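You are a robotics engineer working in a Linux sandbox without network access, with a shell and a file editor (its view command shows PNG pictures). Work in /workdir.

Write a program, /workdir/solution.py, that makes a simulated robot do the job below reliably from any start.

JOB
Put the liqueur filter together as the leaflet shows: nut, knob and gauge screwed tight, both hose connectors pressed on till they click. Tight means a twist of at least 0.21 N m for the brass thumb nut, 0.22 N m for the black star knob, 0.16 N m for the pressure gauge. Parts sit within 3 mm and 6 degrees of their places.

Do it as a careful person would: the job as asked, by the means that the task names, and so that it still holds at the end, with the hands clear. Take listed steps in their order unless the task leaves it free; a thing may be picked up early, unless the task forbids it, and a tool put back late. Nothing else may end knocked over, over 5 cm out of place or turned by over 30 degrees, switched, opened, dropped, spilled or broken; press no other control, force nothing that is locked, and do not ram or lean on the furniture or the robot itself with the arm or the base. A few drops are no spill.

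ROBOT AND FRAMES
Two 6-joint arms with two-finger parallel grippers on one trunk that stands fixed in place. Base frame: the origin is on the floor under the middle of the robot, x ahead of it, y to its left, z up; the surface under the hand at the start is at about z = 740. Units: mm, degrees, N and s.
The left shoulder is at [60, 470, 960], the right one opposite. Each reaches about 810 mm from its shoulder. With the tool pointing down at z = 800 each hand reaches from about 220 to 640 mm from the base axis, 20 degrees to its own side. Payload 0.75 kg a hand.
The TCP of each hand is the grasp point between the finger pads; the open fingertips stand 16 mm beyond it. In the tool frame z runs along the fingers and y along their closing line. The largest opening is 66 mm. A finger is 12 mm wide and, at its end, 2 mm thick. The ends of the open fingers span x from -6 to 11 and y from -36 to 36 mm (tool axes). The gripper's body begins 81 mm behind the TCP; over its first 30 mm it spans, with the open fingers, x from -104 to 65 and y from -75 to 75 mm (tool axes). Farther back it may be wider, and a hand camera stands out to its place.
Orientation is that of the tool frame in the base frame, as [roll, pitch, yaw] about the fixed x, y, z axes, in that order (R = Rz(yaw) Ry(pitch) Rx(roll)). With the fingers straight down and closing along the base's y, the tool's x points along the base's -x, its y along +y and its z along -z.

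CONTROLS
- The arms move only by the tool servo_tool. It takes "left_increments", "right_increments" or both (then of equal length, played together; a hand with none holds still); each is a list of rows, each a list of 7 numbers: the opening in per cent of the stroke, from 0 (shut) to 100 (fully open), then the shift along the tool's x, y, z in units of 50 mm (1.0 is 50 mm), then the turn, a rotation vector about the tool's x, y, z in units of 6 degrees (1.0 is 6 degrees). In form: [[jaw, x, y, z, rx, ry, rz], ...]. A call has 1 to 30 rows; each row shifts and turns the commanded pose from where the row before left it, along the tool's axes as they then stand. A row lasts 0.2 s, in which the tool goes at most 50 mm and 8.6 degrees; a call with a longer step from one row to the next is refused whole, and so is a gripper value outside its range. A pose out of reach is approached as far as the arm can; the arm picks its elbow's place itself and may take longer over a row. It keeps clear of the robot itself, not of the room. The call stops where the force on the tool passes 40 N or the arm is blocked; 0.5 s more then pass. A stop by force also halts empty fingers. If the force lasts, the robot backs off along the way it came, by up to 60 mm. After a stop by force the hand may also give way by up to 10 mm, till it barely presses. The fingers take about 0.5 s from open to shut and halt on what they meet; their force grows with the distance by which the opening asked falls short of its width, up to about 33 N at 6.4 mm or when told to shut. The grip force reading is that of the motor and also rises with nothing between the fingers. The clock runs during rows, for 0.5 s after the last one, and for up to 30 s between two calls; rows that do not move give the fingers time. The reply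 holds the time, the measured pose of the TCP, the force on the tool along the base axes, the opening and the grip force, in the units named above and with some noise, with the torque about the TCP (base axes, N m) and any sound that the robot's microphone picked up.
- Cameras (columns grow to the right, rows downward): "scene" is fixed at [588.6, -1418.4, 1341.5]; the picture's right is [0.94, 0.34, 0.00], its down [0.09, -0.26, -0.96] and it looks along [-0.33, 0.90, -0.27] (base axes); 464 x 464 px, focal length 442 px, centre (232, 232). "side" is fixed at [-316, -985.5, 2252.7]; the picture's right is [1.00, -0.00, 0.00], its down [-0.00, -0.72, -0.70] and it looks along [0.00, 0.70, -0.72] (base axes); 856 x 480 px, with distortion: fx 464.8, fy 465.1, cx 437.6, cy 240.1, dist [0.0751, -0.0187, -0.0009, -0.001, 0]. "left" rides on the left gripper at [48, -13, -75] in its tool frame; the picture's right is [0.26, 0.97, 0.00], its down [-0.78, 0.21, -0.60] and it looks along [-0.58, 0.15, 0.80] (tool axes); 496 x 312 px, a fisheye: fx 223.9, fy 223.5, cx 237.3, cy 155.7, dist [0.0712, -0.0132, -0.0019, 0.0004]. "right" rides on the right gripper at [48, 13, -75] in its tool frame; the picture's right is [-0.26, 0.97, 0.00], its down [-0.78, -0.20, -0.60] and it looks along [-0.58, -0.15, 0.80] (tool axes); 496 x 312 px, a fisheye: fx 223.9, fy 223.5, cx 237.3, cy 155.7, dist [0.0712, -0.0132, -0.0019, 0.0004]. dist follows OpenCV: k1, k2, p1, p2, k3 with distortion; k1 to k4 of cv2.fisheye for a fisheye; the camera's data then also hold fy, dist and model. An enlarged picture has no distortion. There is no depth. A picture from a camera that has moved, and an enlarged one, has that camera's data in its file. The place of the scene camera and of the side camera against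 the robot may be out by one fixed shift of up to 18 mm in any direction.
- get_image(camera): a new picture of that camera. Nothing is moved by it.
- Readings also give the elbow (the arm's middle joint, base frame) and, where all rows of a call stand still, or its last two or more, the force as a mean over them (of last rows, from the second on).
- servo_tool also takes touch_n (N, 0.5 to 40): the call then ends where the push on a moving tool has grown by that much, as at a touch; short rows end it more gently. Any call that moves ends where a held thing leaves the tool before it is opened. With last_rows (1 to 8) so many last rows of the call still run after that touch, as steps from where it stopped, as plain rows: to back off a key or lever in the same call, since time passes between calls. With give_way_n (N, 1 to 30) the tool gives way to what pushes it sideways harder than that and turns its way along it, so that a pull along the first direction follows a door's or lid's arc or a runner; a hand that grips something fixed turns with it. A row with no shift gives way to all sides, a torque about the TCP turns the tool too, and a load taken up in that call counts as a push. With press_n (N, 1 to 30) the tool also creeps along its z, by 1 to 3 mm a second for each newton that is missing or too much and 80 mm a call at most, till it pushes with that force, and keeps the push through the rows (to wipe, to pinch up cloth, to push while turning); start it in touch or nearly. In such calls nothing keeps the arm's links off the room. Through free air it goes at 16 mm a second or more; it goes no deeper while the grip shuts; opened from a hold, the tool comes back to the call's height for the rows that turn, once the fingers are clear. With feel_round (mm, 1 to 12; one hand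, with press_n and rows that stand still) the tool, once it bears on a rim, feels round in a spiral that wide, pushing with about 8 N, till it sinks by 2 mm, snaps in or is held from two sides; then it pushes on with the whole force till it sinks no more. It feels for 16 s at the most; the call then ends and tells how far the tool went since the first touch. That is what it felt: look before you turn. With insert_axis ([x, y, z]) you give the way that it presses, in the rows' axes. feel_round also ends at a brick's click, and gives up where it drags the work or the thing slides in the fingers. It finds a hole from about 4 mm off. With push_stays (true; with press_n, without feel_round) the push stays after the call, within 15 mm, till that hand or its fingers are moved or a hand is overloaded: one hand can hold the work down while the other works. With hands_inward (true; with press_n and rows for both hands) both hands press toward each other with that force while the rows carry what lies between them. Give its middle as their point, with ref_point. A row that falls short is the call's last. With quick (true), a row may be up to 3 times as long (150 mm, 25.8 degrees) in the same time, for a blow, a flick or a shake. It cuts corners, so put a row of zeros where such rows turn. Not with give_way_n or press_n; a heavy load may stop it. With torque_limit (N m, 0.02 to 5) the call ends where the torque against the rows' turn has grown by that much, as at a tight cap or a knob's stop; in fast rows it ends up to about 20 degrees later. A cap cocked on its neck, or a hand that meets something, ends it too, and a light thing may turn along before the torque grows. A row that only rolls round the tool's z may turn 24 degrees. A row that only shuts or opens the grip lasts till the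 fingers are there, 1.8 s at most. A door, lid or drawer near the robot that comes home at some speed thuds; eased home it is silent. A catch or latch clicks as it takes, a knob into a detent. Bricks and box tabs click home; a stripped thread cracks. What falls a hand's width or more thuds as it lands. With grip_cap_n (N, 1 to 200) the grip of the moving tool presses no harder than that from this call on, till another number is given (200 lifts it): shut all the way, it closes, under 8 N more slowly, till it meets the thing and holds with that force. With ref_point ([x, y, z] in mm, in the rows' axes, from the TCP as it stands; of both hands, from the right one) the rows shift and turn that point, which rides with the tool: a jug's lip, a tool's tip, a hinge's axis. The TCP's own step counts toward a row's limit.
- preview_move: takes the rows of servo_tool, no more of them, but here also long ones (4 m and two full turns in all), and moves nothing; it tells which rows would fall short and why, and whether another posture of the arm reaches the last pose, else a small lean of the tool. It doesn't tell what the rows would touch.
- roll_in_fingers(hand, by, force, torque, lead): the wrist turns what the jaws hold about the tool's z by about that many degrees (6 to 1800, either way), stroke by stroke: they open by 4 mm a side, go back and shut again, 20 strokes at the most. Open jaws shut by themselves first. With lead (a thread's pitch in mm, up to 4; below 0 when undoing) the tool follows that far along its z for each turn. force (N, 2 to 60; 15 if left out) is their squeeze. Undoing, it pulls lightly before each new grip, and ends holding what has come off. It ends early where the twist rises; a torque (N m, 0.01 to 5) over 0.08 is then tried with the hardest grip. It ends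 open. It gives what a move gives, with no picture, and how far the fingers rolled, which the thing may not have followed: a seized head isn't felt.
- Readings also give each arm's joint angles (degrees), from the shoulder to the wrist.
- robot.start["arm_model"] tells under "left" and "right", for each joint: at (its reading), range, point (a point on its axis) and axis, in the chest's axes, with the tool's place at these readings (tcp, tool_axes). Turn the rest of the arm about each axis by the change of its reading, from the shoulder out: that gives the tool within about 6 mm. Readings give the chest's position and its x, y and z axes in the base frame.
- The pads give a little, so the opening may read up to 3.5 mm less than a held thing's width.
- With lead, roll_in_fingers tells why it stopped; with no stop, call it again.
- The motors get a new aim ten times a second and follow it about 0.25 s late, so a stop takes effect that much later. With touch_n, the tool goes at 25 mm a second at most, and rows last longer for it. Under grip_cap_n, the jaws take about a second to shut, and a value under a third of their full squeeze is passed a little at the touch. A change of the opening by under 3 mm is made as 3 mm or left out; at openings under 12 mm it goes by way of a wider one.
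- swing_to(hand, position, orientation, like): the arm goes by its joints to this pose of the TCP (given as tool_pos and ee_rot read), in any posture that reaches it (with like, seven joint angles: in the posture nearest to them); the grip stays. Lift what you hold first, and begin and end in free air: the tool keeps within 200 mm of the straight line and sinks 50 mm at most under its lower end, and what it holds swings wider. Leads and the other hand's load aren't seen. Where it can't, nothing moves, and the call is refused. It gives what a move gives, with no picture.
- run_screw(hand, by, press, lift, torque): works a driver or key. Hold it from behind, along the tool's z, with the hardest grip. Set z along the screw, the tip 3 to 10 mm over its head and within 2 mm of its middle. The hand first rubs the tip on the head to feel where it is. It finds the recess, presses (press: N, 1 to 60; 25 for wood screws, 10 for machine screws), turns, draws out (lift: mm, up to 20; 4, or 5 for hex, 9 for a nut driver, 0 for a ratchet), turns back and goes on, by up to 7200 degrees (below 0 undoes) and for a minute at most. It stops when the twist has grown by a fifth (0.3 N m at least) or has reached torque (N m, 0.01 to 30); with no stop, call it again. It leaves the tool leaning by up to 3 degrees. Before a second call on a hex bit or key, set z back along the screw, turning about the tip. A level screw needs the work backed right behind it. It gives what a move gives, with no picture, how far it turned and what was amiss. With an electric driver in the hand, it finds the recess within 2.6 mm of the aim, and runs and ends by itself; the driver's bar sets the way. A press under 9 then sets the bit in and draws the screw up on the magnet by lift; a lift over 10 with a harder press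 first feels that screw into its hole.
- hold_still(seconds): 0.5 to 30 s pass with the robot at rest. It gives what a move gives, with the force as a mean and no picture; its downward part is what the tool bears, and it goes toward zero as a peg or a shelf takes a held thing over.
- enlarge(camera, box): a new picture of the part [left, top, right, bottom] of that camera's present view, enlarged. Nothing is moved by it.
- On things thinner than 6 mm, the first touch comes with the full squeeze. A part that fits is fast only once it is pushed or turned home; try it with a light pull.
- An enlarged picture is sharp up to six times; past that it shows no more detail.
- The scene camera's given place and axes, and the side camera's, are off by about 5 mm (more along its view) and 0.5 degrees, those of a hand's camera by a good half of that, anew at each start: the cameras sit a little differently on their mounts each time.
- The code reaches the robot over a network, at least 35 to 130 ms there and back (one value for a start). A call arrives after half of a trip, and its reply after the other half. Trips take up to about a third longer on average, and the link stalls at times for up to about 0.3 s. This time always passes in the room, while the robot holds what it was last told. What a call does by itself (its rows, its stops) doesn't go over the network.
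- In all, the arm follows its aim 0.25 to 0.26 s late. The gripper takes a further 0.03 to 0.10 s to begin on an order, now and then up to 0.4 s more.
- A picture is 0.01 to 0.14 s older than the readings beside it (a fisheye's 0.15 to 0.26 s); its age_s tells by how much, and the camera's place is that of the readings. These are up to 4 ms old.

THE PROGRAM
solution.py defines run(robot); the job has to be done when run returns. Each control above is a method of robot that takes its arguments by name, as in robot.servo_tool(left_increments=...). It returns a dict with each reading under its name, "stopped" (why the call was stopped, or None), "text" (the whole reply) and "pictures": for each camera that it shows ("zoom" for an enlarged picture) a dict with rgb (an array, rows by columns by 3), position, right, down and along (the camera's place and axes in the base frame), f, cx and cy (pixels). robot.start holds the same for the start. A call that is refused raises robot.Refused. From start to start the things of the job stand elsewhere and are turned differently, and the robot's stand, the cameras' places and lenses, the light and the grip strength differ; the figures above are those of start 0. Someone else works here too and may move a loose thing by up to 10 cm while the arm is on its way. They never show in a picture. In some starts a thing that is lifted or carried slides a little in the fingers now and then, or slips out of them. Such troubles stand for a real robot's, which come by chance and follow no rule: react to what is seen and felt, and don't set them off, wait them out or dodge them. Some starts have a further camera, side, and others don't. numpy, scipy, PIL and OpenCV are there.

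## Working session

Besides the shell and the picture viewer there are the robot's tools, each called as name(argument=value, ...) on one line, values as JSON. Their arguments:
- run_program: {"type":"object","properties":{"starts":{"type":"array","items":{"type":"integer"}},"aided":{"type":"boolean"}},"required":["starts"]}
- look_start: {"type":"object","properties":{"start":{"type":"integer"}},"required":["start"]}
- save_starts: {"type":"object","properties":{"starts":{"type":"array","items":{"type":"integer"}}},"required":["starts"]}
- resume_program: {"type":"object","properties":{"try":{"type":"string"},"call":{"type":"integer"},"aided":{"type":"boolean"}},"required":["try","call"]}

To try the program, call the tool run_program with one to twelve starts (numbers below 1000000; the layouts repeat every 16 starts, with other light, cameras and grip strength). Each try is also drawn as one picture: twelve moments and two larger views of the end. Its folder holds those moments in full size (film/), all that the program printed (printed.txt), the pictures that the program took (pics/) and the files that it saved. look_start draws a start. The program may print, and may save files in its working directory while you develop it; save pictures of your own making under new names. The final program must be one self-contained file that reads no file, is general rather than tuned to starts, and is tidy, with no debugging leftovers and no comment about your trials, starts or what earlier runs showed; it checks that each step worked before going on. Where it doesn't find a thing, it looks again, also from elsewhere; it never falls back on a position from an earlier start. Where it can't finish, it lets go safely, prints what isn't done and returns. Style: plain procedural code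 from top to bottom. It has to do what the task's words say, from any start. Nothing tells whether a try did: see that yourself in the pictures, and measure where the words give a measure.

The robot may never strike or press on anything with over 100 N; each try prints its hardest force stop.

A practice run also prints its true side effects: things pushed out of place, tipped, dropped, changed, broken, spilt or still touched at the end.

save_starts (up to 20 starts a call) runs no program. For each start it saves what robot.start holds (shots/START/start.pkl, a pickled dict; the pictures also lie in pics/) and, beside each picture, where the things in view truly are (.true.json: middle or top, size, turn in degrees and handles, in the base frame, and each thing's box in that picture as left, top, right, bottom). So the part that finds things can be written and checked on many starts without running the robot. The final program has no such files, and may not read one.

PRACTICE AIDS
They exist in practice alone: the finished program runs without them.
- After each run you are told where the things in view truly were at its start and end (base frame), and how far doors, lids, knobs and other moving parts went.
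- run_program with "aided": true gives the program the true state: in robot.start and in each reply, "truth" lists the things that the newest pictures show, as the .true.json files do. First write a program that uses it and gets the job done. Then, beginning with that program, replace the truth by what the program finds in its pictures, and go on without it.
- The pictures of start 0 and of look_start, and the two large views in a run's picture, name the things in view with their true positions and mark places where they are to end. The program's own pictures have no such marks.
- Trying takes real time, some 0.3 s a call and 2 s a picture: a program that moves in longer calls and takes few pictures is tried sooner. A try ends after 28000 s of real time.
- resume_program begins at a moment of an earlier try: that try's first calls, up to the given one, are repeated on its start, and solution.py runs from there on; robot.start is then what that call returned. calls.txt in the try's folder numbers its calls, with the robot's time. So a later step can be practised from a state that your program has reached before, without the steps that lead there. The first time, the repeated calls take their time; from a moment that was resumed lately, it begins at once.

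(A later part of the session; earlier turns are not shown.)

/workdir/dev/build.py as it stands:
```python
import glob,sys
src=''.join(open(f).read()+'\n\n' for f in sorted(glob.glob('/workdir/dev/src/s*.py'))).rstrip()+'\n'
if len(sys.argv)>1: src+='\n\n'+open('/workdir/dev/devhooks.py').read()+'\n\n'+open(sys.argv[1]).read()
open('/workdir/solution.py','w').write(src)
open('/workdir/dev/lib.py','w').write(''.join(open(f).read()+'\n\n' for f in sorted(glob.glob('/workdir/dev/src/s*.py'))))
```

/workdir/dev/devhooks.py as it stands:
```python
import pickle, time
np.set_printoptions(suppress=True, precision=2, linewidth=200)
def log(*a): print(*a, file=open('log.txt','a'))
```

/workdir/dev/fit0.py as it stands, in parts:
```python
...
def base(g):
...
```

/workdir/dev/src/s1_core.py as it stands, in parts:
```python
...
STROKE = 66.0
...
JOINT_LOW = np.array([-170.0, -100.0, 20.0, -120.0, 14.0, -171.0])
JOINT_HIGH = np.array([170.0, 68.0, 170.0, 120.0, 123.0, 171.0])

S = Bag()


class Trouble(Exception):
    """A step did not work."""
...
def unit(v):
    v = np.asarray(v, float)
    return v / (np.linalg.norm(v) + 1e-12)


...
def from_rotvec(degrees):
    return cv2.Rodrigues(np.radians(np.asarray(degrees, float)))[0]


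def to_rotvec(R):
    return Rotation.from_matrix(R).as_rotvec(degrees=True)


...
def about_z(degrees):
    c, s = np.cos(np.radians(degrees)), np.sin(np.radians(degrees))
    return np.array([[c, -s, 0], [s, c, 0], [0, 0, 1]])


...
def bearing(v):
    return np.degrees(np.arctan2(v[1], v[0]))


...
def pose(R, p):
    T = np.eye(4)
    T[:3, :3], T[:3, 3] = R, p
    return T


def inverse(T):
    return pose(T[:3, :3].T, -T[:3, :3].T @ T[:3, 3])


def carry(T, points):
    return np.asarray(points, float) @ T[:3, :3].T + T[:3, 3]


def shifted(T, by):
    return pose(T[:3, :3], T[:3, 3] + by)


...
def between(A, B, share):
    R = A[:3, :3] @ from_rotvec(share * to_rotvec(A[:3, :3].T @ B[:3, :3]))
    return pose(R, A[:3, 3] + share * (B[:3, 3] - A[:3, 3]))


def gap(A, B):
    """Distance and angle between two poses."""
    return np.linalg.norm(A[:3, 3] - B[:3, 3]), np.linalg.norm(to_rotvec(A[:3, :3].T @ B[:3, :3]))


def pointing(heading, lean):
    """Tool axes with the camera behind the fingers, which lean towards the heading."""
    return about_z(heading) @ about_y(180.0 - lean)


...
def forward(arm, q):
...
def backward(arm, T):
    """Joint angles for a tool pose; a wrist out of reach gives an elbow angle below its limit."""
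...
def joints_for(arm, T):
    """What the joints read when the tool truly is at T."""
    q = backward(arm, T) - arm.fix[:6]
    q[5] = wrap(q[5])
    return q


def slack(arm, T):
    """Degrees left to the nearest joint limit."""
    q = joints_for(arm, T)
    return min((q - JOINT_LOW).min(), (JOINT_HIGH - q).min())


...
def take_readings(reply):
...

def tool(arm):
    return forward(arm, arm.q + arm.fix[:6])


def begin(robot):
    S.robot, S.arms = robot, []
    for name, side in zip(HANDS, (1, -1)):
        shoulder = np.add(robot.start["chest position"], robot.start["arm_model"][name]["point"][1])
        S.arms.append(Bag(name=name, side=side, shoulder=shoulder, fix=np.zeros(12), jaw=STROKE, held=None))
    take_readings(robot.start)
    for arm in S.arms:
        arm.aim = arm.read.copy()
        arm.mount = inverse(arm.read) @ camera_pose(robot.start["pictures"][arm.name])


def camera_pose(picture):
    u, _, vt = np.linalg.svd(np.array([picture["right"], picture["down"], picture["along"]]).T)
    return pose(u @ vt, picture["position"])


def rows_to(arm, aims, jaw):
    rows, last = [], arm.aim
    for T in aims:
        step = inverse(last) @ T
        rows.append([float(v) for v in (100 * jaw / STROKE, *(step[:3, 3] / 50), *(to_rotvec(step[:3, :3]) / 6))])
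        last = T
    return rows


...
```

View /workdir/dev/v.png

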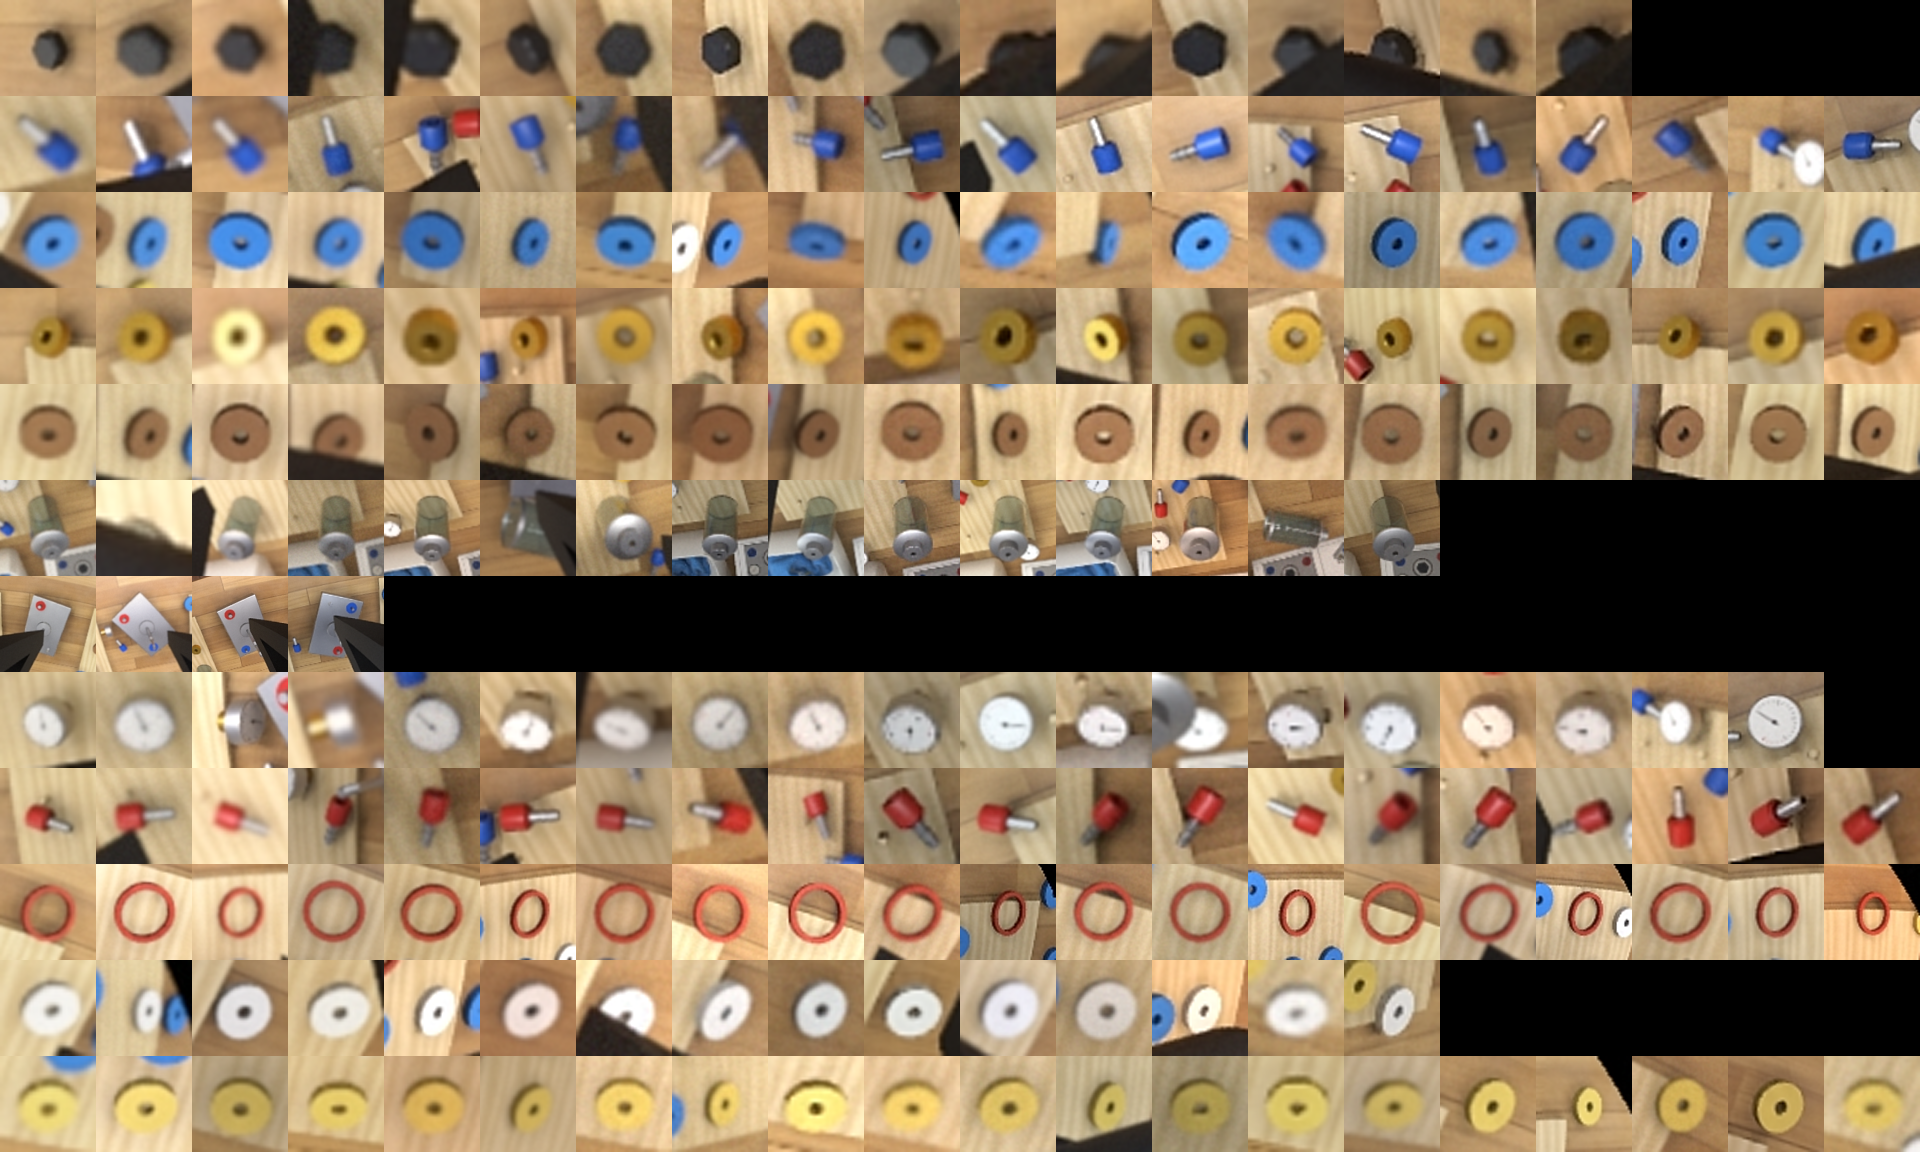

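```bash
cd /workdir/dev; python3 - <<'E'
s=open('src/s1_core.py').read()
s=s[:s.index('def rows_to')].rstrip()+'\n'
s=s.replace("fix=np.zeros(12), jaw=STROKE, held=None))","fix=np.zeros(12), jaw=STROKE, held=None,\n                          bias=np.zeros(6), drag=np.zeros(6), tint=np.ones(3)))")
s=s.replace("S = Bag()\n","FRICTION = np.array([0.27, 0.65, 0.38, 0.12, 0.1, 0.3])\n\nS = Bag()\n").replace("171.0])\n\nFRICTION","171.0])\nFRICTION")
open('src/s1_core.py','w').write(s)
E
cat > src/s2_motion.py <<'E'
# ---------------------------------------------------------------- moving

def send(arm, aims, **options):
    """Plays aims (poses as the motors read them), one to a row. Tells why it stopped early, if it did."""
    for first in range(0, len(aims), 30):
        rows = []
        for T in aims[first:first + 30]:
            step = inverse(arm.aim) @ T
            rows.append([float(v) for v in (100 * arm.jaw / STROKE, *(step[:3, 3] / 50), *(to_rotvec(step[:3, :3]) / 6))])
            arm.aim = T
        take_readings(S.robot.servo_tool(**{arm.name + "_increments": rows}, **options))
        if S.reply["stopped"]:
            arm.aim = arm.read.copy()
            return S.reply["stopped"]
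    return None


def in_rows(start, aims, pace):
    """Cuts a chain of aims into rows of at most pace millimetres, and a turn to match."""
    rows = []
    for T in aims:
        far, wide = gap(start, T)
        count = int(max(far / pace, wide / min(8.0, 1.5 + pace / 3))) + 1
        rows += [between(start, T, (k + 1) / count) for k in range(count)]
        start = T
    return rows


def follow(arm, joints, pace=40.0, rest=2, free=True, **options):
    """Goes through a chain of joint readings. Each joint is led by as much as its friction holds it back."""
    start = last = arm.q
    aims, run = [], np.zeros(6)
    for q in joints:
        run = np.where((q - last) * run < 0, 0, run) + q - last
        arm.drag = np.clip(arm.drag + (q - last) / 0.06, -1, 1)
        aims.append(forward(arm, q + arm.bias + FRICTION * arm.drag))
        last = q
    stopped = send(arm, in_rows(arm.aim, aims, pace) + aims[-1:] * rest, **options)
    if free and not stopped:
        lead = backward(arm, arm.aim) - arm.q
        slid = (abs(run) > 0.3) & ((abs(arm.q - start) > 0.15) | (abs(run) > 3))
        arm.drag = np.where(slid, np.sign(run), np.clip((lead - arm.bias) / FRICTION, -1, 1))
        arm.bias = np.clip(lead - FRICTION * arm.drag, -4, 4)
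    return stopped


def straight(arm, start, goal, pace):
    return [joints_for(arm, T) for T in in_rows(start, [goal], 0.9 * pace)]


def glide(arm, goal, pace=25.0, **options):
    """A straight move of the tool to a true pose."""
    joints = straight(arm, tool(arm), goal, pace)
    if min(min((q - JOINT_LOW).min(), (JOINT_HIGH - q).min()) for q in joints[len(joints) // 2:]) < -3:
        raise Trouble("a pose is out of reach")
    return follow(arm, joints, pace, **options)


def wrist_step(arm, point, miss):
    """Turns of the two easy-going wrist joints that shift a point of the hand by about miss."""
    q = arm.q + arm.fix[:6]
    here = carry(forward(arm, q), point)
    J = np.array([carry(forward(arm, q + 0.1 * np.eye(6)[j]), point) - here for j in (3, 4)]).T / 0.1
    return np.linalg.solve(J.T @ J + 0.2 * np.eye(2), J.T @ miss)


def settle(arm, goal, within=0.6, point=(0, 0, 10), high=1.5):
    """Brings a point of the hand to its goal: by the whole arm while far off, then by the wrist alone."""
    for _ in range(6):
        miss = carry(goal, point) - carry(tool(arm), point)
        along = abs(miss @ goal[:3, 2])
        if along > high or np.linalg.norm(miss) > 3.0 or gap(goal, tool(arm))[1] > 1.3:
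            follow(arm, [joints_for(arm, goal)], rest=2)
        elif np.sqrt(max(miss @ miss - along ** 2, 0)) > within:
            q = backward(arm, arm.aim)
            q[3:5] += wrist_step(arm, point, miss)
            send(arm, [forward(arm, q)] * 2)
        else:
            return


def set_jaw(arm, width, rows=3, **options):
    arm.jaw = float(np.clip(width, 0.0, STROKE))
    return send(arm, [arm.aim] * rows, **options)


def sweep(arm, goal, **options):
    """A move by the joints, which stays within reach all the way."""
    start, end = arm.q, joints_for(arm, goal)
    fine = [start + (end - start) * k / 120 for k in range(1, 121)]
    joints, last = [], arm.read
    for q, after in zip(fine, fine[1:] + [None]):
        far, wide = (99, 99) if after is None else gap(last, forward(arm, after))
        if far > 36 or wide > 7:
            joints.append(q)
            last = forward(arm, q)
    return follow(arm, joints, 45.0, **options)
E
cat > src/s3_vision.py <<'E'
# ---------------------------------------------------------------- pictures

def project(pic, points):
    """Pixels of points given in the camera's frame."""
    x, y, z = points[..., 0], points[..., 1], points[..., 2]
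    if pic.dist is None:
        scale = 1 / np.maximum(z, 1e-3)
    else:
        r = np.hypot(x, y) + 1e-9
        t = np.arctan2(r, z)
        scale = t * np.polyval([*pic.dist[::-1], 1], t * t) / r
    return np.stack([pic.cx + pic.f * x * scale, pic.cy + pic.fy * y * scale], -1)


def pixels(pic, points):
    return project(pic, carry(inverse(pic.T), points))


def rays(pic, uv):
    """Directions, in the base frame, in which pixels look."""
    a = (np.asarray(uv, float) - [pic.cx, pic.cy]) / [pic.f, pic.fy]
    r = np.linalg.norm(a, axis=-1, keepdims=True) + 1e-9
    if pic.dist is None:
        t = np.arctan(r)
    else:
        t = r.copy()
        for _ in range(6):
            t = r / np.polyval([*pic.dist[::-1], 1], t * t)
    return np.concatenate([a / r * np.sin(t), np.cos(t)], -1) @ pic.T[:3, :3].T


def on_level(pic, uv, z):
    d = rays(pic, uv)
    return pic.T[:3, 3] + d * (z - pic.T[2, 3]) / np.minimum(d[..., 2:], -1e-3)


def lens_of(data):
    return Bag(f=data["f"], fy=data.get("fy", data["f"]), cx=data["cx"], cy=data["cy"],
               dist=np.array(data["dist"]) if data.get("model") == "fisheye" else None)


def eye(arm, fix=None):
    """The hand camera's pose in the tool's frame."""
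    fix = arm.fix if fix is None else fix
    return shifted(arm.mount, fix[6:9]) @ pose(from_rotvec(fix[9:]), 0)


def aimed_lens(arm, T):
    """The hand camera as it would be with the tool at T."""
    lens = lens_of(S.robot.start["pictures"][arm.name])
    lens.T = T @ eye(arm)
    return lens


def develop(arm, data):
    pic = lens_of(data)
    pic.arm, pic.rgb, pic.width = arm, data["rgb"], arm.width
    pic.size = np.array(pic.rgb.shape[1::-1])
    pic.q = backward(arm, camera_pose(data) @ inverse(arm.mount))
    pic.tool = forward(arm, pic.q + arm.fix[:6])
    pic.T = pic.tool @ eye(arm)
    pic.soft = 16 * np.sqrt(cv2.GaussianBlur(pic.rgb.astype(np.float32), (0, 0), 0.8) + 6)
    pic.covered = finger_mask(pic)
    return pic


def photo(arm):
    return develop(arm, S.robot.get_image(camera=arm.name)["pictures"][arm.name])


def closeup(arm, points, margin=6):
    """An enlarged picture that takes in the given points."""
    uv = pixels(aimed_lens(arm, tool(arm)), points)
    size = np.array(S.robot.start["pictures"][arm.name]["rgb"].shape[1::-1])
    low, high = np.clip(uv.min(0) - margin, 0, size), np.clip(uv.max(0) + margin, 0, size)
    half = np.clip((high - low).max() / 2, 40, 130)
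    middle = np.clip((low + high) / 2, half, size - half)
    box = [int(v) for v in (*(middle - half), *(middle + half))]
    return develop(arm, S.robot.enlarge(camera=arm.name, box=box)["pictures"]["zoom"])


def finger_hulls(width):
    """Corner points of the convex pieces of both fingers, in the tool's frame."""
    return [[[x, side * (width / 2 + y), z] for x0, x1, y0, y1, z in piece for x in (x0, x1) for y in (y0, y1)]
            for side in (1, -1) for piece in FINGER]


def finger_mask(pic):
    mask = np.zeros(pic.rgb.shape[:2], np.uint8)
    share = np.linspace(0, 1, 9)[:, None, None, None]
    for hull in np.array(finger_hulls(pic.width)):
        points = carry(inverse(eye(pic.arm)), (hull[:, None] * share + hull[None] * (1 - share)).reshape(-1, 3))
        uv = np.clip(project(pic, points[points[:, 2] > 8]), -3000, 3000)
        cv2.fillConvexPoly(mask, cv2.convexHull(uv.astype(np.int32)), 1)
    reach = int(pic.f * 0.035)
    dark = cv2.GaussianBlur(pic.rgb.max(2), (0, 0), 1.0) < 70
    mask = (cv2.dilate(mask, np.ones((2 * reach + 1,) * 2, np.uint8)) & dark) | cv2.erode(mask, np.ones((reach,) * 2, np.uint8))
    if pic.dist is not None:
        v, u = np.indices(mask.shape)
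        mask |= np.hypot(u - pic.cx, v - pic.cy) > 250
    return cv2.dilate(mask, np.ones((7, 7), np.uint8)) > 0


def in_sight(pic, uv):
    ok = (uv > 3).all(-1) & (uv < pic.size - 3).all(-1)
    at = np.where(ok[..., None], uv, 0).astype(int)
    return ok & ~pic.covered[at[..., 1], at[..., 0]]


def look_up(image, uv):
    uv = (uv - 0.5).astype(np.float32)
    return cv2.remap(image, uv[..., 0], uv[..., 1], cv2.INTER_LINEAR, borderMode=cv2.BORDER_REPLICATE)


# ---------------------------------------------------------------- fitting shapes to edges

def shape_of(rims=(), walls=(), lines=(), solids=(), block=None):
    """Rims (x, y, z, radius), round walls (x, y, z0, z1, r0, r1) and lines give edges; solids and a block hide them."""
    points, tangents = [np.zeros((0, 3))], [np.zeros((0, 3))]
    for x, y, z, r in rims:
        a = np.linspace(0, 2 * np.pi, int(10 + 2 * r), endpoint=False)
        points.append(np.c_[x + r * np.cos(a), y + r * np.sin(a), 0 * a + z])
        tangents.append(np.c_[-np.sin(a), np.cos(a), 0 * a])
    for a, b in np.array(lines, float).reshape(-1, 2, 3):
        count = int(3 + np.linalg.norm(b - a) / 7)
        points.append(a + (np.arange(count)[:, None] + 0.5) / count * (b - a))
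        tangents.append(np.tile(unit(b - a), (count, 1)))
    strips = [(x, y, z0 + t * (z1 - z0), r0 + t * (r1 - r0), (r1 - r0) / (z1 - z0), side)
              for x, y, z0, z1, r0, r1 in walls for count in [int(3 + (z1 - z0) / 3)]
              for t in (np.arange(count) + 0.5) / count for side in (1, -1)]
    return Bag(points=np.vstack(points), tangents=np.vstack(tangents), strips=np.array(strips).reshape(-1, 6),
               solids=list(solids), block=block)


def hidden(shape, points, viewpoint):
    d = viewpoint - points
    d[abs(d) < 1e-6] = 1e-6
    out = np.zeros(len(points), bool)
    flat = d[:, 0] ** 2 + d[:, 1] ** 2
    for x, y, z0, z1, r in shape.solids:
        px, py = points[:, 0] - x, points[:, 1] - y
        b = px * d[:, 0] + py * d[:, 1]
        square = b * b - flat * (px * px + py * py - (r - 0.25) ** 2)
        root = np.sqrt(np.maximum(square, 0))
        t0, t1 = (z0 + 0.25 - points[:, 2]) / d[:, 2], (z1 - 0.25 - points[:, 2]) / d[:, 2]
        enter = np.maximum(np.maximum((-b - root) / flat, np.minimum(t0, t1)), 0)
        out |= (square > 0) & (np.minimum(np.minimum((root - b) / flat, np.maximum(t0, t1)), 1) > enter)
    if shape.block is not None:
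        t0, t1 = (np.add(shape.block[0], 0.3) - points) / d, (np.subtract(shape.block[1], 0.3) - points) / d
        out |= np.minimum(np.maximum(t0, t1).min(1), 1) > np.maximum(np.minimum(t0, t1).max(1), 0)
    return out


def outline(pic, shape, T, screens=()):
    """The edge points of a shape at T that the picture can show, their pixels and the edges' normals."""
    viewpoint = carry(inverse(T), pic.T[:3, 3])
    x, y, z, r, slope, side = shape.strips.T
    cosine = (r + slope * (viewpoint[2] - z)) / (np.hypot(viewpoint[0] - x, viewpoint[1] - y) + 1e-6)
    a = np.arctan2(viewpoint[1] - y, viewpoint[0] - x) + side * np.arccos(np.clip(cosine, -1, 1))
    seen = abs(cosine) < 0.97
    points = np.vstack([shape.points, np.c_[x + r * np.cos(a), y + r * np.sin(a), z][seen]])
    tangents = np.vstack([shape.tangents, np.c_[slope * np.cos(a), slope * np.sin(a), 0 * a + 1][seen]])
    keep = ~hidden(shape, points, viewpoint)
    points, tangents = carry(T, points[keep]), tangents[keep] @ T[:3, :3].T
    uv = pixels(pic, points)
    keep = in_sight(pic, uv)
    for other, place in screens:
        keep &= ~hidden(other, carry(inverse(place), points), carry(inverse(place), pic.T[:3, 3]))
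    along = pixels(pic, points[keep] + 0.1 * tangents[keep]) - uv[keep]
    return points[keep], uv[keep], along[:, ::-1] * [1, -1] / (np.linalg.norm(along, axis=1, keepdims=True) + 1e-9)


def nearest_edges(pic, uv, normals, span):
    """How far along each normal the best edge lies, and how much it can be trusted."""
    s = np.arange(-span - 1, span + 1.01, 0.5)
    line = uv[:, None] + s[:, None] * normals[:, None]
    across = 1.3 * (normals[:, ::-1] * [1, -1])[:, None]
    profile = (look_up(pic.soft, line - across) + look_up(pic.soft, line) + look_up(pic.soft, line + across)) / 3
    slope = np.linalg.norm(profile[:, 2:] - profile[:, :-2], axis=2)
    inner, s = slope[:, 1:-1], s[2:-2]
    merit = ((inner >= slope[:, :-2]) & (inner > slope[:, 2:])) * np.minimum(inner, 22) * np.exp(-(s / span) ** 2)
    k, best = np.arange(len(uv)), merit.argmax(1)
    before, peak, after = slope[k, best], slope[k, best + 1], slope[k, best + 2]
    offset = s[best] + 0.25 * (before - after) / np.minimum(before - 2 * peak + after, -1e-6)
    return offset, (merit.max(1) > 0) * np.clip((peak - 2.0) / 6, 0, 1)


def twist_between(A, B):
    """Turn (degrees, about A's origin) and shift that take pose A to pose B."""
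    return np.r_[to_rotvec(B[:3, :3] @ A[:3, :3].T), B[:3, 3] - A[:3, 3]]


def fit(pics, shape, T, spans, doubt, screens=(), anchor=None):
    """Pulls a shape onto the edges of pictures, searching spans millimetres wide.

    doubt says by how much (degrees about, millimetres along the base axes) it may leave the anchor pose."""
    anchor = T if anchor is None else anchor
    prior = np.diag(1 / np.array(doubt, float) ** 2)
    result = Bag(T=T, score=0.0, count=0, info=0 * prior)
    for span in spans:
        found = []
        for pic in pics:
            points, uv, normals = outline(pic, shape, T, screens)
            if len(points) > 5:
                reach = float(np.clip(span * pic.f / np.linalg.norm(T[:3, 3] - pic.T[:3, 3]), 2.0, 30.0))
                offset, trust = nearest_edges(pic, uv, normals, reach)
                found.append((pic, carry(inverse(T), points), uv + offset[:, None] * normals, normals, trust, reach))
        if not found:
            return result
        for _ in range(2):
            info, pull, good = 0 * prior, np.zeros(6), []
            for pic, local, edge, normals, trust, reach in found:
                points = carry(T, local)
                uv = pixels(pic, points + 0.05 * np.eye(4, 3)[:, None])
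                miss = ((edge - uv[3]) * normals).sum(1)
                G = ((uv[:3] - uv[3]) * normals).sum(2).T / 0.05
                J = np.c_[np.radians(np.cross(points - T[:3, 3], G)), G]
                soft = max(0.25 * reach, 0.6)
                weight = trust / (1 + (miss / soft) ** 2) / (2.5 * soft) ** 2
                info, pull = info + J.T @ (J * weight[:, None]), pull + J.T @ (weight * miss)
                good.append(trust * np.exp(-(miss / (1.5 * soft)) ** 2))
            step = np.linalg.solve(info + prior, pull + prior @ twist_between(T, anchor))
            T = pose(from_rotvec(step[:3]) @ T[:3, :3], T[:3, 3] + step[3:])
        good = np.concatenate(good)
        result = Bag(T=T, score=float(good.mean()), count=len(good), info=info)
    return result
E
cat > src/s4_base.py <<'E'
# ---------------------------------------------------------------- the base, and calibration on it

def base_shape(with_rod, stack=0.0, bell=False):
    """The base's edges; a stack of discs that high, or the bell, hides its middle."""
    corners = [(-89.6, -57.1), (89.6, -57.1), (89.6, 57.1), (-89.6, 57.1)]
    pins = [(*NIPPLE["red"], 5.0), (*NIPPLE["blue"], 3.8), (*STUD, 4.6)]
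    rims = [(*NIPPLE["red"], PLATE, 15.0), (*NIPPLE["blue"], PLATE, 15.0)]
    rims += [(x, y, PLATE + 11.7, r - 0.4) for x, y, r in pins]
    walls = [(x, y, PLATE + 2, PLATE + 11, r, r) for x, y, r in pins]
    solids = [(x, y, PLATE, PLATE + 12, r) for x, y, r in pins] + [(0, 0, PLATE, SHOULDER, 5), (0, 0, PLATE, ROD_TOP, 3)]
    if stack:
        solids += [(0, 0, PLATE, BOSS + stack, 23.5), (0, 0, PLATE, PLATE + 9, 31.5)]
    else:
        rims.append((0, 0, BOSS - 0.3, 22.3))
    if bell:
        solids += [(0, 0, PLATE, 130, 31), (0, 0, PLATE, 168, 21)]
    elif with_rod:
        rims += [(0, 0, ROD_TOP - 0.8, 2.6), (0, 0, SHOULDER - 0.3, 4.6)]
        walls += [(0, 0, BOSS + 3, SHOULDER - 2, 4.8, 4.8), (0, 0, SHOULDER + 3, ROD_TOP - 2, 2.75, 2.75)]
    lines = [((*corners[k - 1], PLATE - 0.4), (*corners[k], PLATE - 0.4)) for k in range(4)]
    return shape_of(rims, walls, lines, solids, ((-89.6, -57.1, 0), (89.6, 57.1, PLATE - 0.4)))


def base_pose(x, y, yaw):
    return pose(about_z(yaw), [x, y, TABLE])


def blobs(mask, least):
    count, labels, stats, middles = cv2.connectedComponentsWithStats(mask.astype(np.uint8))
    return [(middles[k] + 0.5, stats[k, 4], labels == k) for k in range(1, count) if stats[k, 4] >= least]


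def spot_base(pic):
    """Finds the base by its red and blue patch."""
    r, g, b = np.log(cv2.GaussianBlur(pic.rgb.astype(np.float32), (0, 0), 1.0) / pic.arm.tint + 4).transpose(2, 0, 1)
    spots = []
    for mask in ((r - g > 0.3 + 1.2 * np.maximum(g - b, 0)) & (r > 4), (b - g > 0.3) & (b - r > 0.5) & (b > 4)):
        mask = cv2.morphologyEx((mask & ~pic.covered).astype(np.uint8), cv2.MORPH_CLOSE, np.ones((5, 5), np.uint8))
        spots.append([on_level(pic, middle, TABLE + PLATE) for middle, _, _ in blobs(mask, 20)])
    best, shape = None, base_shape(False, S.stack, S.bell_on)
    for red in spots[0]:
        for blue in spots[1]:
            if 115 < np.linalg.norm(blue - red) < 155:
                R = about_z(bearing(blue - red))
                T = pose(R, (red + blue) / 2 - R @ [0, NIPPLE["red"][1], PLATE])
                uv = pixels(pic, carry(T, [[x, y, PLATE] for x in (-60, -42, 42) for y in (0, 20, 40)]))
                colours = look_up(pic.rgb, uv[None])[0] / pic.arm.tint + 4
                if np.median(colours.max(1) / colours.min(1)) < 1.3:
                    seen = fit([pic], shape, T, (9, 7, 5, 3, 2, 1), (4, 4, 6, 15, 15, 15))
                    if seen.score > 0.5 and seen.count > 90 and (best is None or seen.score > best.score):
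                        best, best.grey = seen, colours
    return best


def renew(pic):
    pic.tool = forward(pic.arm, pic.q + pic.arm.fix[:6])
    pic.T = pic.tool @ eye(pic.arm)


def sighting(pic, seen):
    """Keeps a fitted base as the camera saw it, with weights that allow for play in the arm."""
    R = np.kron(np.eye(2), pic.T[:3, :3])
    spread = R.T @ np.linalg.inv(seen.info + 1e-4 * np.eye(6)) @ R + np.diag([0.15] * 3 + [0.5] * 3) ** 2
    return Bag(pic=pic, T=inverse(pic.T) @ seen.T, weights=np.linalg.cholesky(np.linalg.inv(spread)).T)


def solve_calibration(sightings):
    """The joint offsets, camera mounts and base pose that explain all sightings best."""
    doubt = np.array(([1.5, 1.0, 1.5, 3.0, 2.5, 3.0] + [2.0] * 3 + [0.3] * 3) * 2 + [1e3] * 3)
    x = np.r_[S.arms[0].fix, S.arms[1].fix, S.base[:2, 3], bearing(S.base[:, 0])]

    def misfit(view, x):
        fix = x[:12] if view.pic.arm is S.arms[0] else x[12:24]
        camera = forward(view.pic.arm, view.pic.q + fix[:6]) @ eye(view.pic.arm, fix)
        return view.weights @ twist_between(view.T, inverse(camera) @ base_pose(*x[24:]))

    for _ in range(4):
        info, pull = np.diag(1 / doubt ** 2), np.r_[-x[:24] / doubt[:24] ** 2, 0, 0, 0]
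        for view in sightings:
            miss, J = misfit(view, x), np.zeros((6, 27))
            for k in [*range(12 * S.arms.index(view.pic.arm), 12 * S.arms.index(view.pic.arm) + 12), 24, 25, 26]:
                J[:, k] = (misfit(view, x + 0.01 * np.eye(27)[k]) - miss) / 0.01
            weight = 1 / (1 + miss @ miss / 25)
            info, pull = info + weight * J.T @ J, pull - weight * J.T @ miss
        x = x + np.linalg.solve(info, pull)
    S.arms[0].fix, S.arms[1].fix, S.base = x[:12], x[12:24], base_pose(*x[24:])
    for view in sightings:
        view.miss = np.linalg.norm(misfit(view, x))
        renew(view.pic)


def clear_view(arm, T, points):
    """The share of the points that the hand camera would see past its open fingers."""
    uv = pixels(aimed_lens(arm, T), points)
    return in_sight(arm.open_view, uv).mean()


def base_viewpoints(arm, count):
    """Reachable, widely differing poses from which the hand camera sees the whole base."""
    marks = carry(S.base, [[x, y, PLATE] for x in (-85, 0, 85) for y in (-52, -28, 52)] + [[0, 0, ROD_TOP]])
    middle, rng, options = carry(S.base, [0, 0, 50]), np.random.default_rng(0), []
    heading = bearing(middle - arm.shoulder)
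    for _ in range(3000):
        R = pointing(heading + rng.uniform(-70, 70), rng.uniform(-12, 45)) @ about_z(rng.uniform(-130, 130))
        T = pose(R, middle - R @ [rng.uniform(-70, 10), rng.uniform(-25, 25), rng.uniform(120, 230)])
        if slack(arm, T) > 8 and carry(T, BODY)[:, 2].min() > TABLE + ROD_TOP + 35:
            if abs(joints_for(arm, T)[3]) < 70 and clear_view(arm, T, marks) > 0.85 and clear_view(arm, T, marks[1::6]) == 1:
                options.append(T)
        if len(options) > 120:
            break
    if len(options) < count:
        raise Trouble("the base can't be seen from within reach")
    joints = np.array([joints_for(arm, T) for T in options]) * [1.5, 1, 0.7, 1, 1, 0.4]
    chosen = [int(np.argmin(np.linalg.norm(joints - joints.mean(0), axis=1)))]
    while len(chosen) < count:
        chosen.append(int(np.linalg.norm(joints[:, None] - joints[chosen], axis=2).min(1).argmax()))
    return [options[k] for k in sorted(chosen, key=lambda k: joints[k, 5])]


def calibrate():
    sightings, greys = [], []
    for arm in S.arms:
        park(other(arm))
        for T in base_viewpoints(arm, 8):
            travel(arm, T, rest=3)
            wide = photo(arm)
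            seen = spot_base(wide)
            if seen is None:
                continue
            greys += [(arm, colour) for colour in seen.grey if 60 < colour.max() < 235]
            close = closeup(arm, carry(seen.T, [[x, y, PLATE] for x in (-90, 90) for y in (-58, 58)] + [[0, 0, ROD_TOP]]))
            seen = fit([close], base_shape(False), seen.T, (3, 2, 1, 1), (3, 3, 3, 8, 8, 8))
            if seen.score > 0.4:
                sightings.append(sighting(close, seen))
        if sum(view.pic.arm is arm for view in sightings) < 4:
            raise Trouble("the base could not be seen well enough")
        grey = np.median([colour / colour.mean() for who, colour in greys if who is arm] + [np.ones(3)], axis=0)
        arm.tint = (grey / STEEL).astype(np.float32)
    for spans in ((3, 2, 1.5, 1), (1.5, 1, 0.7)):
        solve_calibration(sightings)
        sightings = [sighting(view.pic, fit([view.pic], base_shape(True), S.base, spans, (0.7, 0.7, 0.7, 3, 3, 3)))
                     for view in sightings]
    solve_calibration(sightings)
    return sightings
E
python3 - <<'E'
s=open('/workdir/dev/src/s1_core.py').read()
s=s.replace("\nS = Bag()\n",'''
# Sections (x from, x to, y from, y to, z) through a finger, y counted outward from its pad.
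FINGER = [[(-3.5, 7.5, 0, 2, 16), (-27, 30, 0, 20, -47)], [(-27, 30, 0, 20, -47), (-20, 22, 0, 22, -81)]]
BODY = np.array([[x, y, z] for x, y, z in [(2, 36, 16), (2, -36, 16), (30, 55, -47), (30, -55, -47), (-27, 55, -47),
                                           (-27, -55, -47), (22, 75, -81), (22, -75, -81), (-22, 75, -81), (-22, -75, -81),
                                           (65, 22, -70), (65, -22, -70), (-95, 22, -92), (-95, -22, -92)]], float)

TABLE = 740.0
PLATE, BOSS, SHOULDER, ROD_TOP = 24.0, 28.0, 116.0, 158.0
NIPPLE = {"red": (-67.0, -28.4), "blue": (67.0, -28.4)}
STUD = (66.6, 32.2)
STEEL = np.array([0.99, 0.99, 1.02])

S = Bag()
''')
s=s.replace("tint=np.ones(3)","tint=np.ones(3, np.float32)").replace("    S.robot, S.arms = robot, []\n","    S.robot, S.arms, S.stack, S.bell_on = robot, [], 0.0, False\n")
s=s.replace("camera_pose(robot.start[\"pictures\"][arm.name])\n","camera_pose(robot.start[\"pictures\"][arm.name])\n        arm.open_view = develop(arm, robot.start[\"pictures\"][arm.name])\n")
s=s.replace("def tool(arm):","def other(arm):\n    return S.arms[arm is S.arms[0]]\n\n\ndef tool(arm):")
open('/workdir/dev/src/s1_core.py','w').write(s)
s=open('/workdir/dev/src/s4_base.py').read()
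s=s.replace("""            for k in [*range(12 * S.arms.index(view.pic.arm), 12 * S.arms.index(view.pic.arm) + 12), 24, 25, 26]:""","""            for k in [*(range(12) if view.pic.arm is S.arms[0] else range(12, 24)), 24, 25, 26]:""")
open('/workdir/dev/src/s4_base.py','w').write(s)
E
cat >> devhooks.py <<'E'
def truth(name, reply=None):
    return [t for t in (reply or S.robot.start)['truth'] if t['name'] == name]
def slim(pic):
    return {k: (v.name if k == 'arm' else v) for k, v in vars(pic).items() if k not in ('soft', 'covered')}
E
cat > t_cal.py <<'E'
def travel(arm,T,**o):
    r=sweep(arm,T,**o)
    log(arm.name,'travel',r,gap(tool(arm),T),tool(arm)[:3,3]-T[:3,3],arm.bias)
def park(arm): travel(arm,pose(pointing(0,0),[300,arm.side*400,1020]))
def run(robot):
    begin(robot); t0=time.time()
    found=[]
    for arm in S.arms:
        park(other(arm)); travel(arm,pose(pointing(-arm.side*45,5),[330,arm.side*120,1030]),rest=3)
        seen=spot_base(photo(arm)); log(arm.name,seen and (seen.T[:3,3],bearing(seen.T[:,0]),seen.score,seen.count))
        if seen: found.append(seen)
    T=max(found,key=lambda s:s.score).T; S.base=base_pose(*T[:2,3],bearing(T[:,0]))
    V=calibrate()
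    B=truth('filter base')[0]
    print('base err',S.base[:2,3]-B['centre'][:2],round(bearing(S.base[:,0])-B['yaw'],2),np.array([v.miss for v in V]).round(1))
    for arm in S.arms: print(arm.fix,arm.tint)
    print(time.time()-t0,time.process_time())
    pics=[slim(v.pic) for v in V]
    for arm in S.arms:
        park(other(arm)); travel(arm,pose(pointing(0,0),[430,arm.side*280,900]),rest=3)
        for w in (66,44,20,0):
            set_jaw(arm,w,5); pics.append(slim(photo(arm)))
        set_jaw(arm,66)
    pickle.dump((pics,[dict(vars(a),open_view=None) for a in S.arms],S.base,robot.start['truth']),open('cal.pkl','wb'))
E
cd ..; python3 dev/build.py dev/t_cal.py
```

```text
(no output)
```

run_program(starts=[0,1], aided=true)

```text
start 0: the program ran to its end; ended at 119 s after 78 calls; force stops 0; side effects: none; picture: runs/006_start0/film.png
truly, at the start (base frame, mm): filter base middle [442.0, 110.0, 819.0], turned -10.0 degrees; red seal ring middle [324.0, 448.0, 748.0], turned 87.0 degrees; blue spacer disc middle [445.0, 523.0, 745.0], turned 116.0 degrees; brown filter pad middle [481.0, 295.0, 754.0], turned -132.0 degrees; blue spacer disc middle [609.0, 257.0, 752.0], turned -98.0 degrees; yellow filter pad middle [560.0, 365.0, 754.0], turned -90.0 degrees; blue spacer disc middle [502.0, 365.0, 754.0], turned -94.0 degrees; white filter pad middle [432.0, 449.0, 754.0], turned -176.0 degrees; blue spacer disc middle [404.0, 347.0, 754.0], turned 118.0 degrees; clear filter bell middle [553.0, -46.0, 804.0], turned 84.0 degrees; brass thumb nut middle [345.0, -177.0, 752.0], turned -72.0 degrees; black star knob middle [415.0, -275.0, 750.0], turned -96.0 degrees; pressure gauge middle [462.0, -86.0, 765.0], turned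 -40.0 degrees; red hose connector middle [415.0, -155.0, 760.0], turned 19.0 degrees; blue hose connector middle [558.0, -124.0, 760.0], turned -167.0 degrees; fittings board middle [478.0, -125.0, 749.0], turned -90.0 degrees
truly, at the end (base frame, mm): filter base middle [442.0, 110.0, 819.0], turned -10.0 degrees; red seal ring middle [324.0, 448.0, 748.0], turned 87.0 degrees; blue spacer disc middle [445.0, 523.0, 745.0], turned 116.0 degrees; brown filter pad middle [481.0, 295.0, 754.0], turned -132.0 degrees; blue spacer disc middle [609.0, 257.0, 752.0], turned -98.0 degrees; yellow filter pad middle [560.0, 365.0, 754.0], turned -90.0 degrees; blue spacer disc middle [502.0, 365.0, 754.0], turned -94.0 degrees; white filter pad middle [432.0, 449.0, 754.0], turned -176.0 degrees; blue spacer disc middle [404.0, 347.0, 754.0], turned 118.0 degrees; clear filter bell middle [553.0, -46.0, 804.0], turned 84.0 degrees; brass thumb nut middle [345.0, -177.0, 752.0], turned -72.0 degrees; black star knob middle [415.0, -275.0, 750.0], turned -96.0 degrees; pressure gauge middle [462.0, -86.0, 765.0], turned -40.0 degrees; red hose connector middle [415.0, -155.0, 760.0], turned 19.0 degrees; blue hose connector middle [558.0, -124.0, 760.0], turned -167.0 degrees; fittings board middle [478.0, -125.0, 749.0], turned -90.0 degrees
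base err [7.2  4.49] -0.03 [1.7 2.7 1.4 2.5 1.2 1.5 2.7 1.5 2.  0.6 0.8 0.9 1.7]
[ 1.15  0.08  0.3  -4.33 -1.9   0.14 -2.14  1.83  1.38 -0.07 -0.01 -0.04] [1.   1.01 0.99]
[-1.38 -0.23  0.07  4.57 -1.9   0.78  1.03 -1.69 -0.27 -0.17  0.03  0.08] [1.   1.01 1.  ]
74.40179562568665 2.64083108

start 1: the program ran to its end; ended at 110 s after 80 calls; force stops 0; side effects: none; picture: runs/006_start1/film.png
truly, at the start (base frame, mm): filter base middle [426.0, -145.0, 819.0], turned 33.0 degrees; red seal ring middle [396.0, 115.0, 753.0], turned -90.0 degrees; blue spacer disc middle [519.0, 185.0, 754.0], turned 167.0 degrees; brown filter pad middle [478.0, 35.0, 754.0], turned -90.0 degrees; blue spacer disc middle [547.0, 10.0, 754.0], turned -62.0 degrees; yellow filter pad middle [538.0, 118.0, 754.0], turned -2.0 degrees; blue spacer disc middle [478.0, 115.0, 754.0], turned -90.0 degrees; white filter pad middle [539.0, 280.0, 745.0], turned -28.0 degrees; blue spacer disc middle [379.0, 0.0, 754.0], turned -57.0 degrees; clear filter bell middle [529.0, -371.0, 804.0], turned -44.0 degrees; brass thumb nut middle [342.0, -356.0, 752.0], turned -83.0 degrees; black star knob middle [429.0, -508.0, 750.0], turned 62.0 degrees; pressure gauge middle [413.0, -265.0, 760.0], turned -179.0 degrees; red hose connector middle [424.0, -388.0, 760.0], turned -38.0 degrees; blue hose connector middle [474.0, -235.0, 751.0], turned -66.0 degrees; disc board middle [478.0, 115.0, 744.0], turned -90.0 degrees
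truly, at the end (base frame, mm): filter base middle [426.0, -145.0, 819.0], turned 33.0 degrees; red seal ring middle [396.0, 115.0, 753.0], turned -90.0 degrees; blue spacer disc middle [519.0, 185.0, 754.0], turned 167.0 degrees; brown filter pad middle [478.0, 35.0, 754.0], turned -90.0 degrees; blue spacer disc middle [547.0, 10.0, 754.0], turned -62.0 degrees; yellow filter pad middle [538.0, 118.0, 754.0], turned -2.0 degrees; blue spacer disc middle [478.0, 115.0, 754.0], turned -90.0 degrees; white filter pad middle [539.0, 280.0, 745.0], turned -28.0 degrees; blue spacer disc middle [379.0, 0.0, 754.0], turned -57.0 degrees; clear filter bell middle [529.0, -371.0, 804.0], turned -44.0 degrees; brass thumb nut middle [342.0, -356.0, 752.0], turned -83.0 degrees; black star knob middle [429.0, -508.0, 750.0], turned 62.0 degrees; pressure gauge middle [413.0, -265.0, 760.0], turned -179.0 degrees; red hose connector middle [424.0, -388.0, 760.0], turned -38.0 degrees; blue hose connector middle [474.0, -235.0, 751.0], turned -66.0 degrees; fittings board middle [478.0, -375.0, 749.0], turned -90.0 degrees
base err [-1.92  0.66] 0.23 [1.1 1.4 1.3 1.2 1.3 1.4 0.9 2.5 2.7 1.8 2.9 2.6 1.5 1.1 2.3 1.6]
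[-0.55 -0.   -0.15  1.04  1.8  -1.06  1.83  1.93 -6.45  0.09 -0.07 -0.1 ] [0.99 0.99 1.02]
[ 0.86  0.05  0.19 -1.65 -0.4  -0.48  0.51 -1.62 -2.17 -0.22 -0.17 -0.09] [1.01 0.99 1.  ]
69.68750381469727 2.72793242
```

```bash
cd /workdir/dev
head -14 ../runs/006_start0/log.txt | cut -c1-170; cat > off.py <<'E'
import pickle,sys,numpy as np,cv2
import lib
from lib import *
np.set_printoptions(suppress=True,precision=2,linewidth=200)
def restore(arms):
    S.arms=[Bag(**a) for a in arms]; S.stack=0.; S.bell_on=False
def unslim(d):
    p=Bag(**d); p.arm=[a for a in S.arms if a.name==d['arm']][0]
    p.soft=16*np.sqrt(cv2.GaussianBlur(p.rgb.astype(np.float32),(0,0),0.8)+6); p.covered=finger_mask(p); return p
def big(p,s=2,gain=1): return cv2.resize(np.clip(p.rgb*float(gain),0,255).astype(np.uint8),None,fx=s,fy=s,interpolation=cv2.INTER_CUBIC)
def dots(im,uv,s=2,col=(0,255,0),r=1.):
    for u in np.atleast_2d(uv):
        if abs(u).max()<5000: cv2.circle(im,(int((u[0]*s-.5)*16),int((u[1]*s-.5)*16)),int(r*16),col,-1,cv2.LINE_AA,4)
def show(ims,cols=3,f='/workdir/dev/v.png'):
    H=max(i.shape[0] for i in ims); W=max(i.shape[1] for i in ims); M=np.zeros((H*((len(ims)+cols-1)//cols),W*min(cols,len(ims)),3),np.uint8)
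    for k,i in enumerate(ims): M[H*(k//cols):H*(k//cols)+i.shape[0],W*(k%cols):W*(k%cols)+i.shape[1]]=i
    cv2.imwrite(f,M[...,::-1])
E
cat > a11.py <<'E'
from off import *
pics,arms,base,tr=pickle.load(open('../runs/006_start0/cal.pkl','rb')); restore(arms)
ims=[]
for d in [pics[-8],pics[-7],pics[-5],pics[-4],pics[-3],pics[-1]]:
    p=unslim(d); im=big(p,2,1.6)
    for hull in finger_hulls(p.width): dots(im,project(p,carry(inverse(eye(p.arm)),hull)),r=2.5)
    for t in tr: dots(im,pixels(p,np.array([*t['centre'][:2],t['foot_top_z'][1]])),col=(255,0,255),r=2)
    c,_=cv2.findContours(p.covered.astype(np.uint8),cv2.RETR_LIST,cv2.CHAIN_APPROX_NONE); cv2.drawContours(im,[x*2 for x in c],-1,(0,255,255),1)
    print(p.width); ims.append(im)
show(ims,2)
E
python3 a11.py
```

```text
right travel None (np.float64(1.6761778097985156), np.float64(0.9490489155967139)) [-1.4 -0.2 -0.9] [ 0.46  0.72 -0.78 -0.64  0.76  0.66]
left travel None (np.float64(2.943265226688366), np.float64(0.9234871528320516)) [-0.1  0.5 -2.9] [-0.11 -0.52  0.    0.31 -0.56 -0.35]
left (array([415.04, 111.87, 735.86]), np.float64(-8.940868130602572), 0.7038522792395957, 259)
left travel None (np.float64(4.7398706124445384), np.float64(1.5862827145009888)) [ 1.4 -2.3  3.9] [ 0.08  0.11  0.21 -0.45 -0.04  0.26]
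right travel None (np.float64(3.205232530271734), np.float64(1.2806185043182665)) [-1.6 -1.4 -2.4] [ 0.1   0.35 -0.67  0.04 -0.09  0.22]
right None
right travel None (np.float64(2.500238429211409), np.float64(1.6235935388694396)) [ 2.  -0.   1.5] [ 1.13  0.8  -0.77 -1.11  0.7   1.23]
left travel None (np.float64(6.434594013688595), np.float64(0.8708472288390338)) [ 1.08 -1.29 -6.21] [-0.08 -1.61  2.2  -0.02 -1.09  0.19]
left travel None (np.float64(7.497261045356987), np.float64(0.7461532881739935)) [-6.18  3.79 -1.91] [-0.16 -0.3   0.15  0.04 -0.07 -0.18]
left travel None (np.float64(1.5723984051234556), np.float64(0.48592578488778304)) [-0.17  0.08 -1.56] [-0.27 -0.59  0.13  0.27 -0.22 -0.2 ]
left travel None (np.float64(1.439038214227766), np.float64(0.4870239447185681)) [-0.27  0.6  -1.28] [-0.05 -0.63 -0.05 -0.16 -0.18 -0.02]
left travel None (np.float64(2.766492808965431), np.float64(0.3011258024387405)) [ 0.91 -2.04  1.62] [-0.13 -1.61  2.16 -0.13 -1.16  0.07]
left travel None (np.float64(8.057688458871354), np.float64(0.7060110507327618)) [-5.65  5.71  0.58] [-0.14  0.21  0.2   0.08 -0.36 -0.02]
left travel None (np.float64(6.349905637037595), np.float64(0.7238140286348236)) [-0.51 -0.28 -6.32] [-0.28 -0.65  0.04  0.38 -0.16 -0.35]
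66.0
43.9
0.0
66.0
43.9
0.0
```

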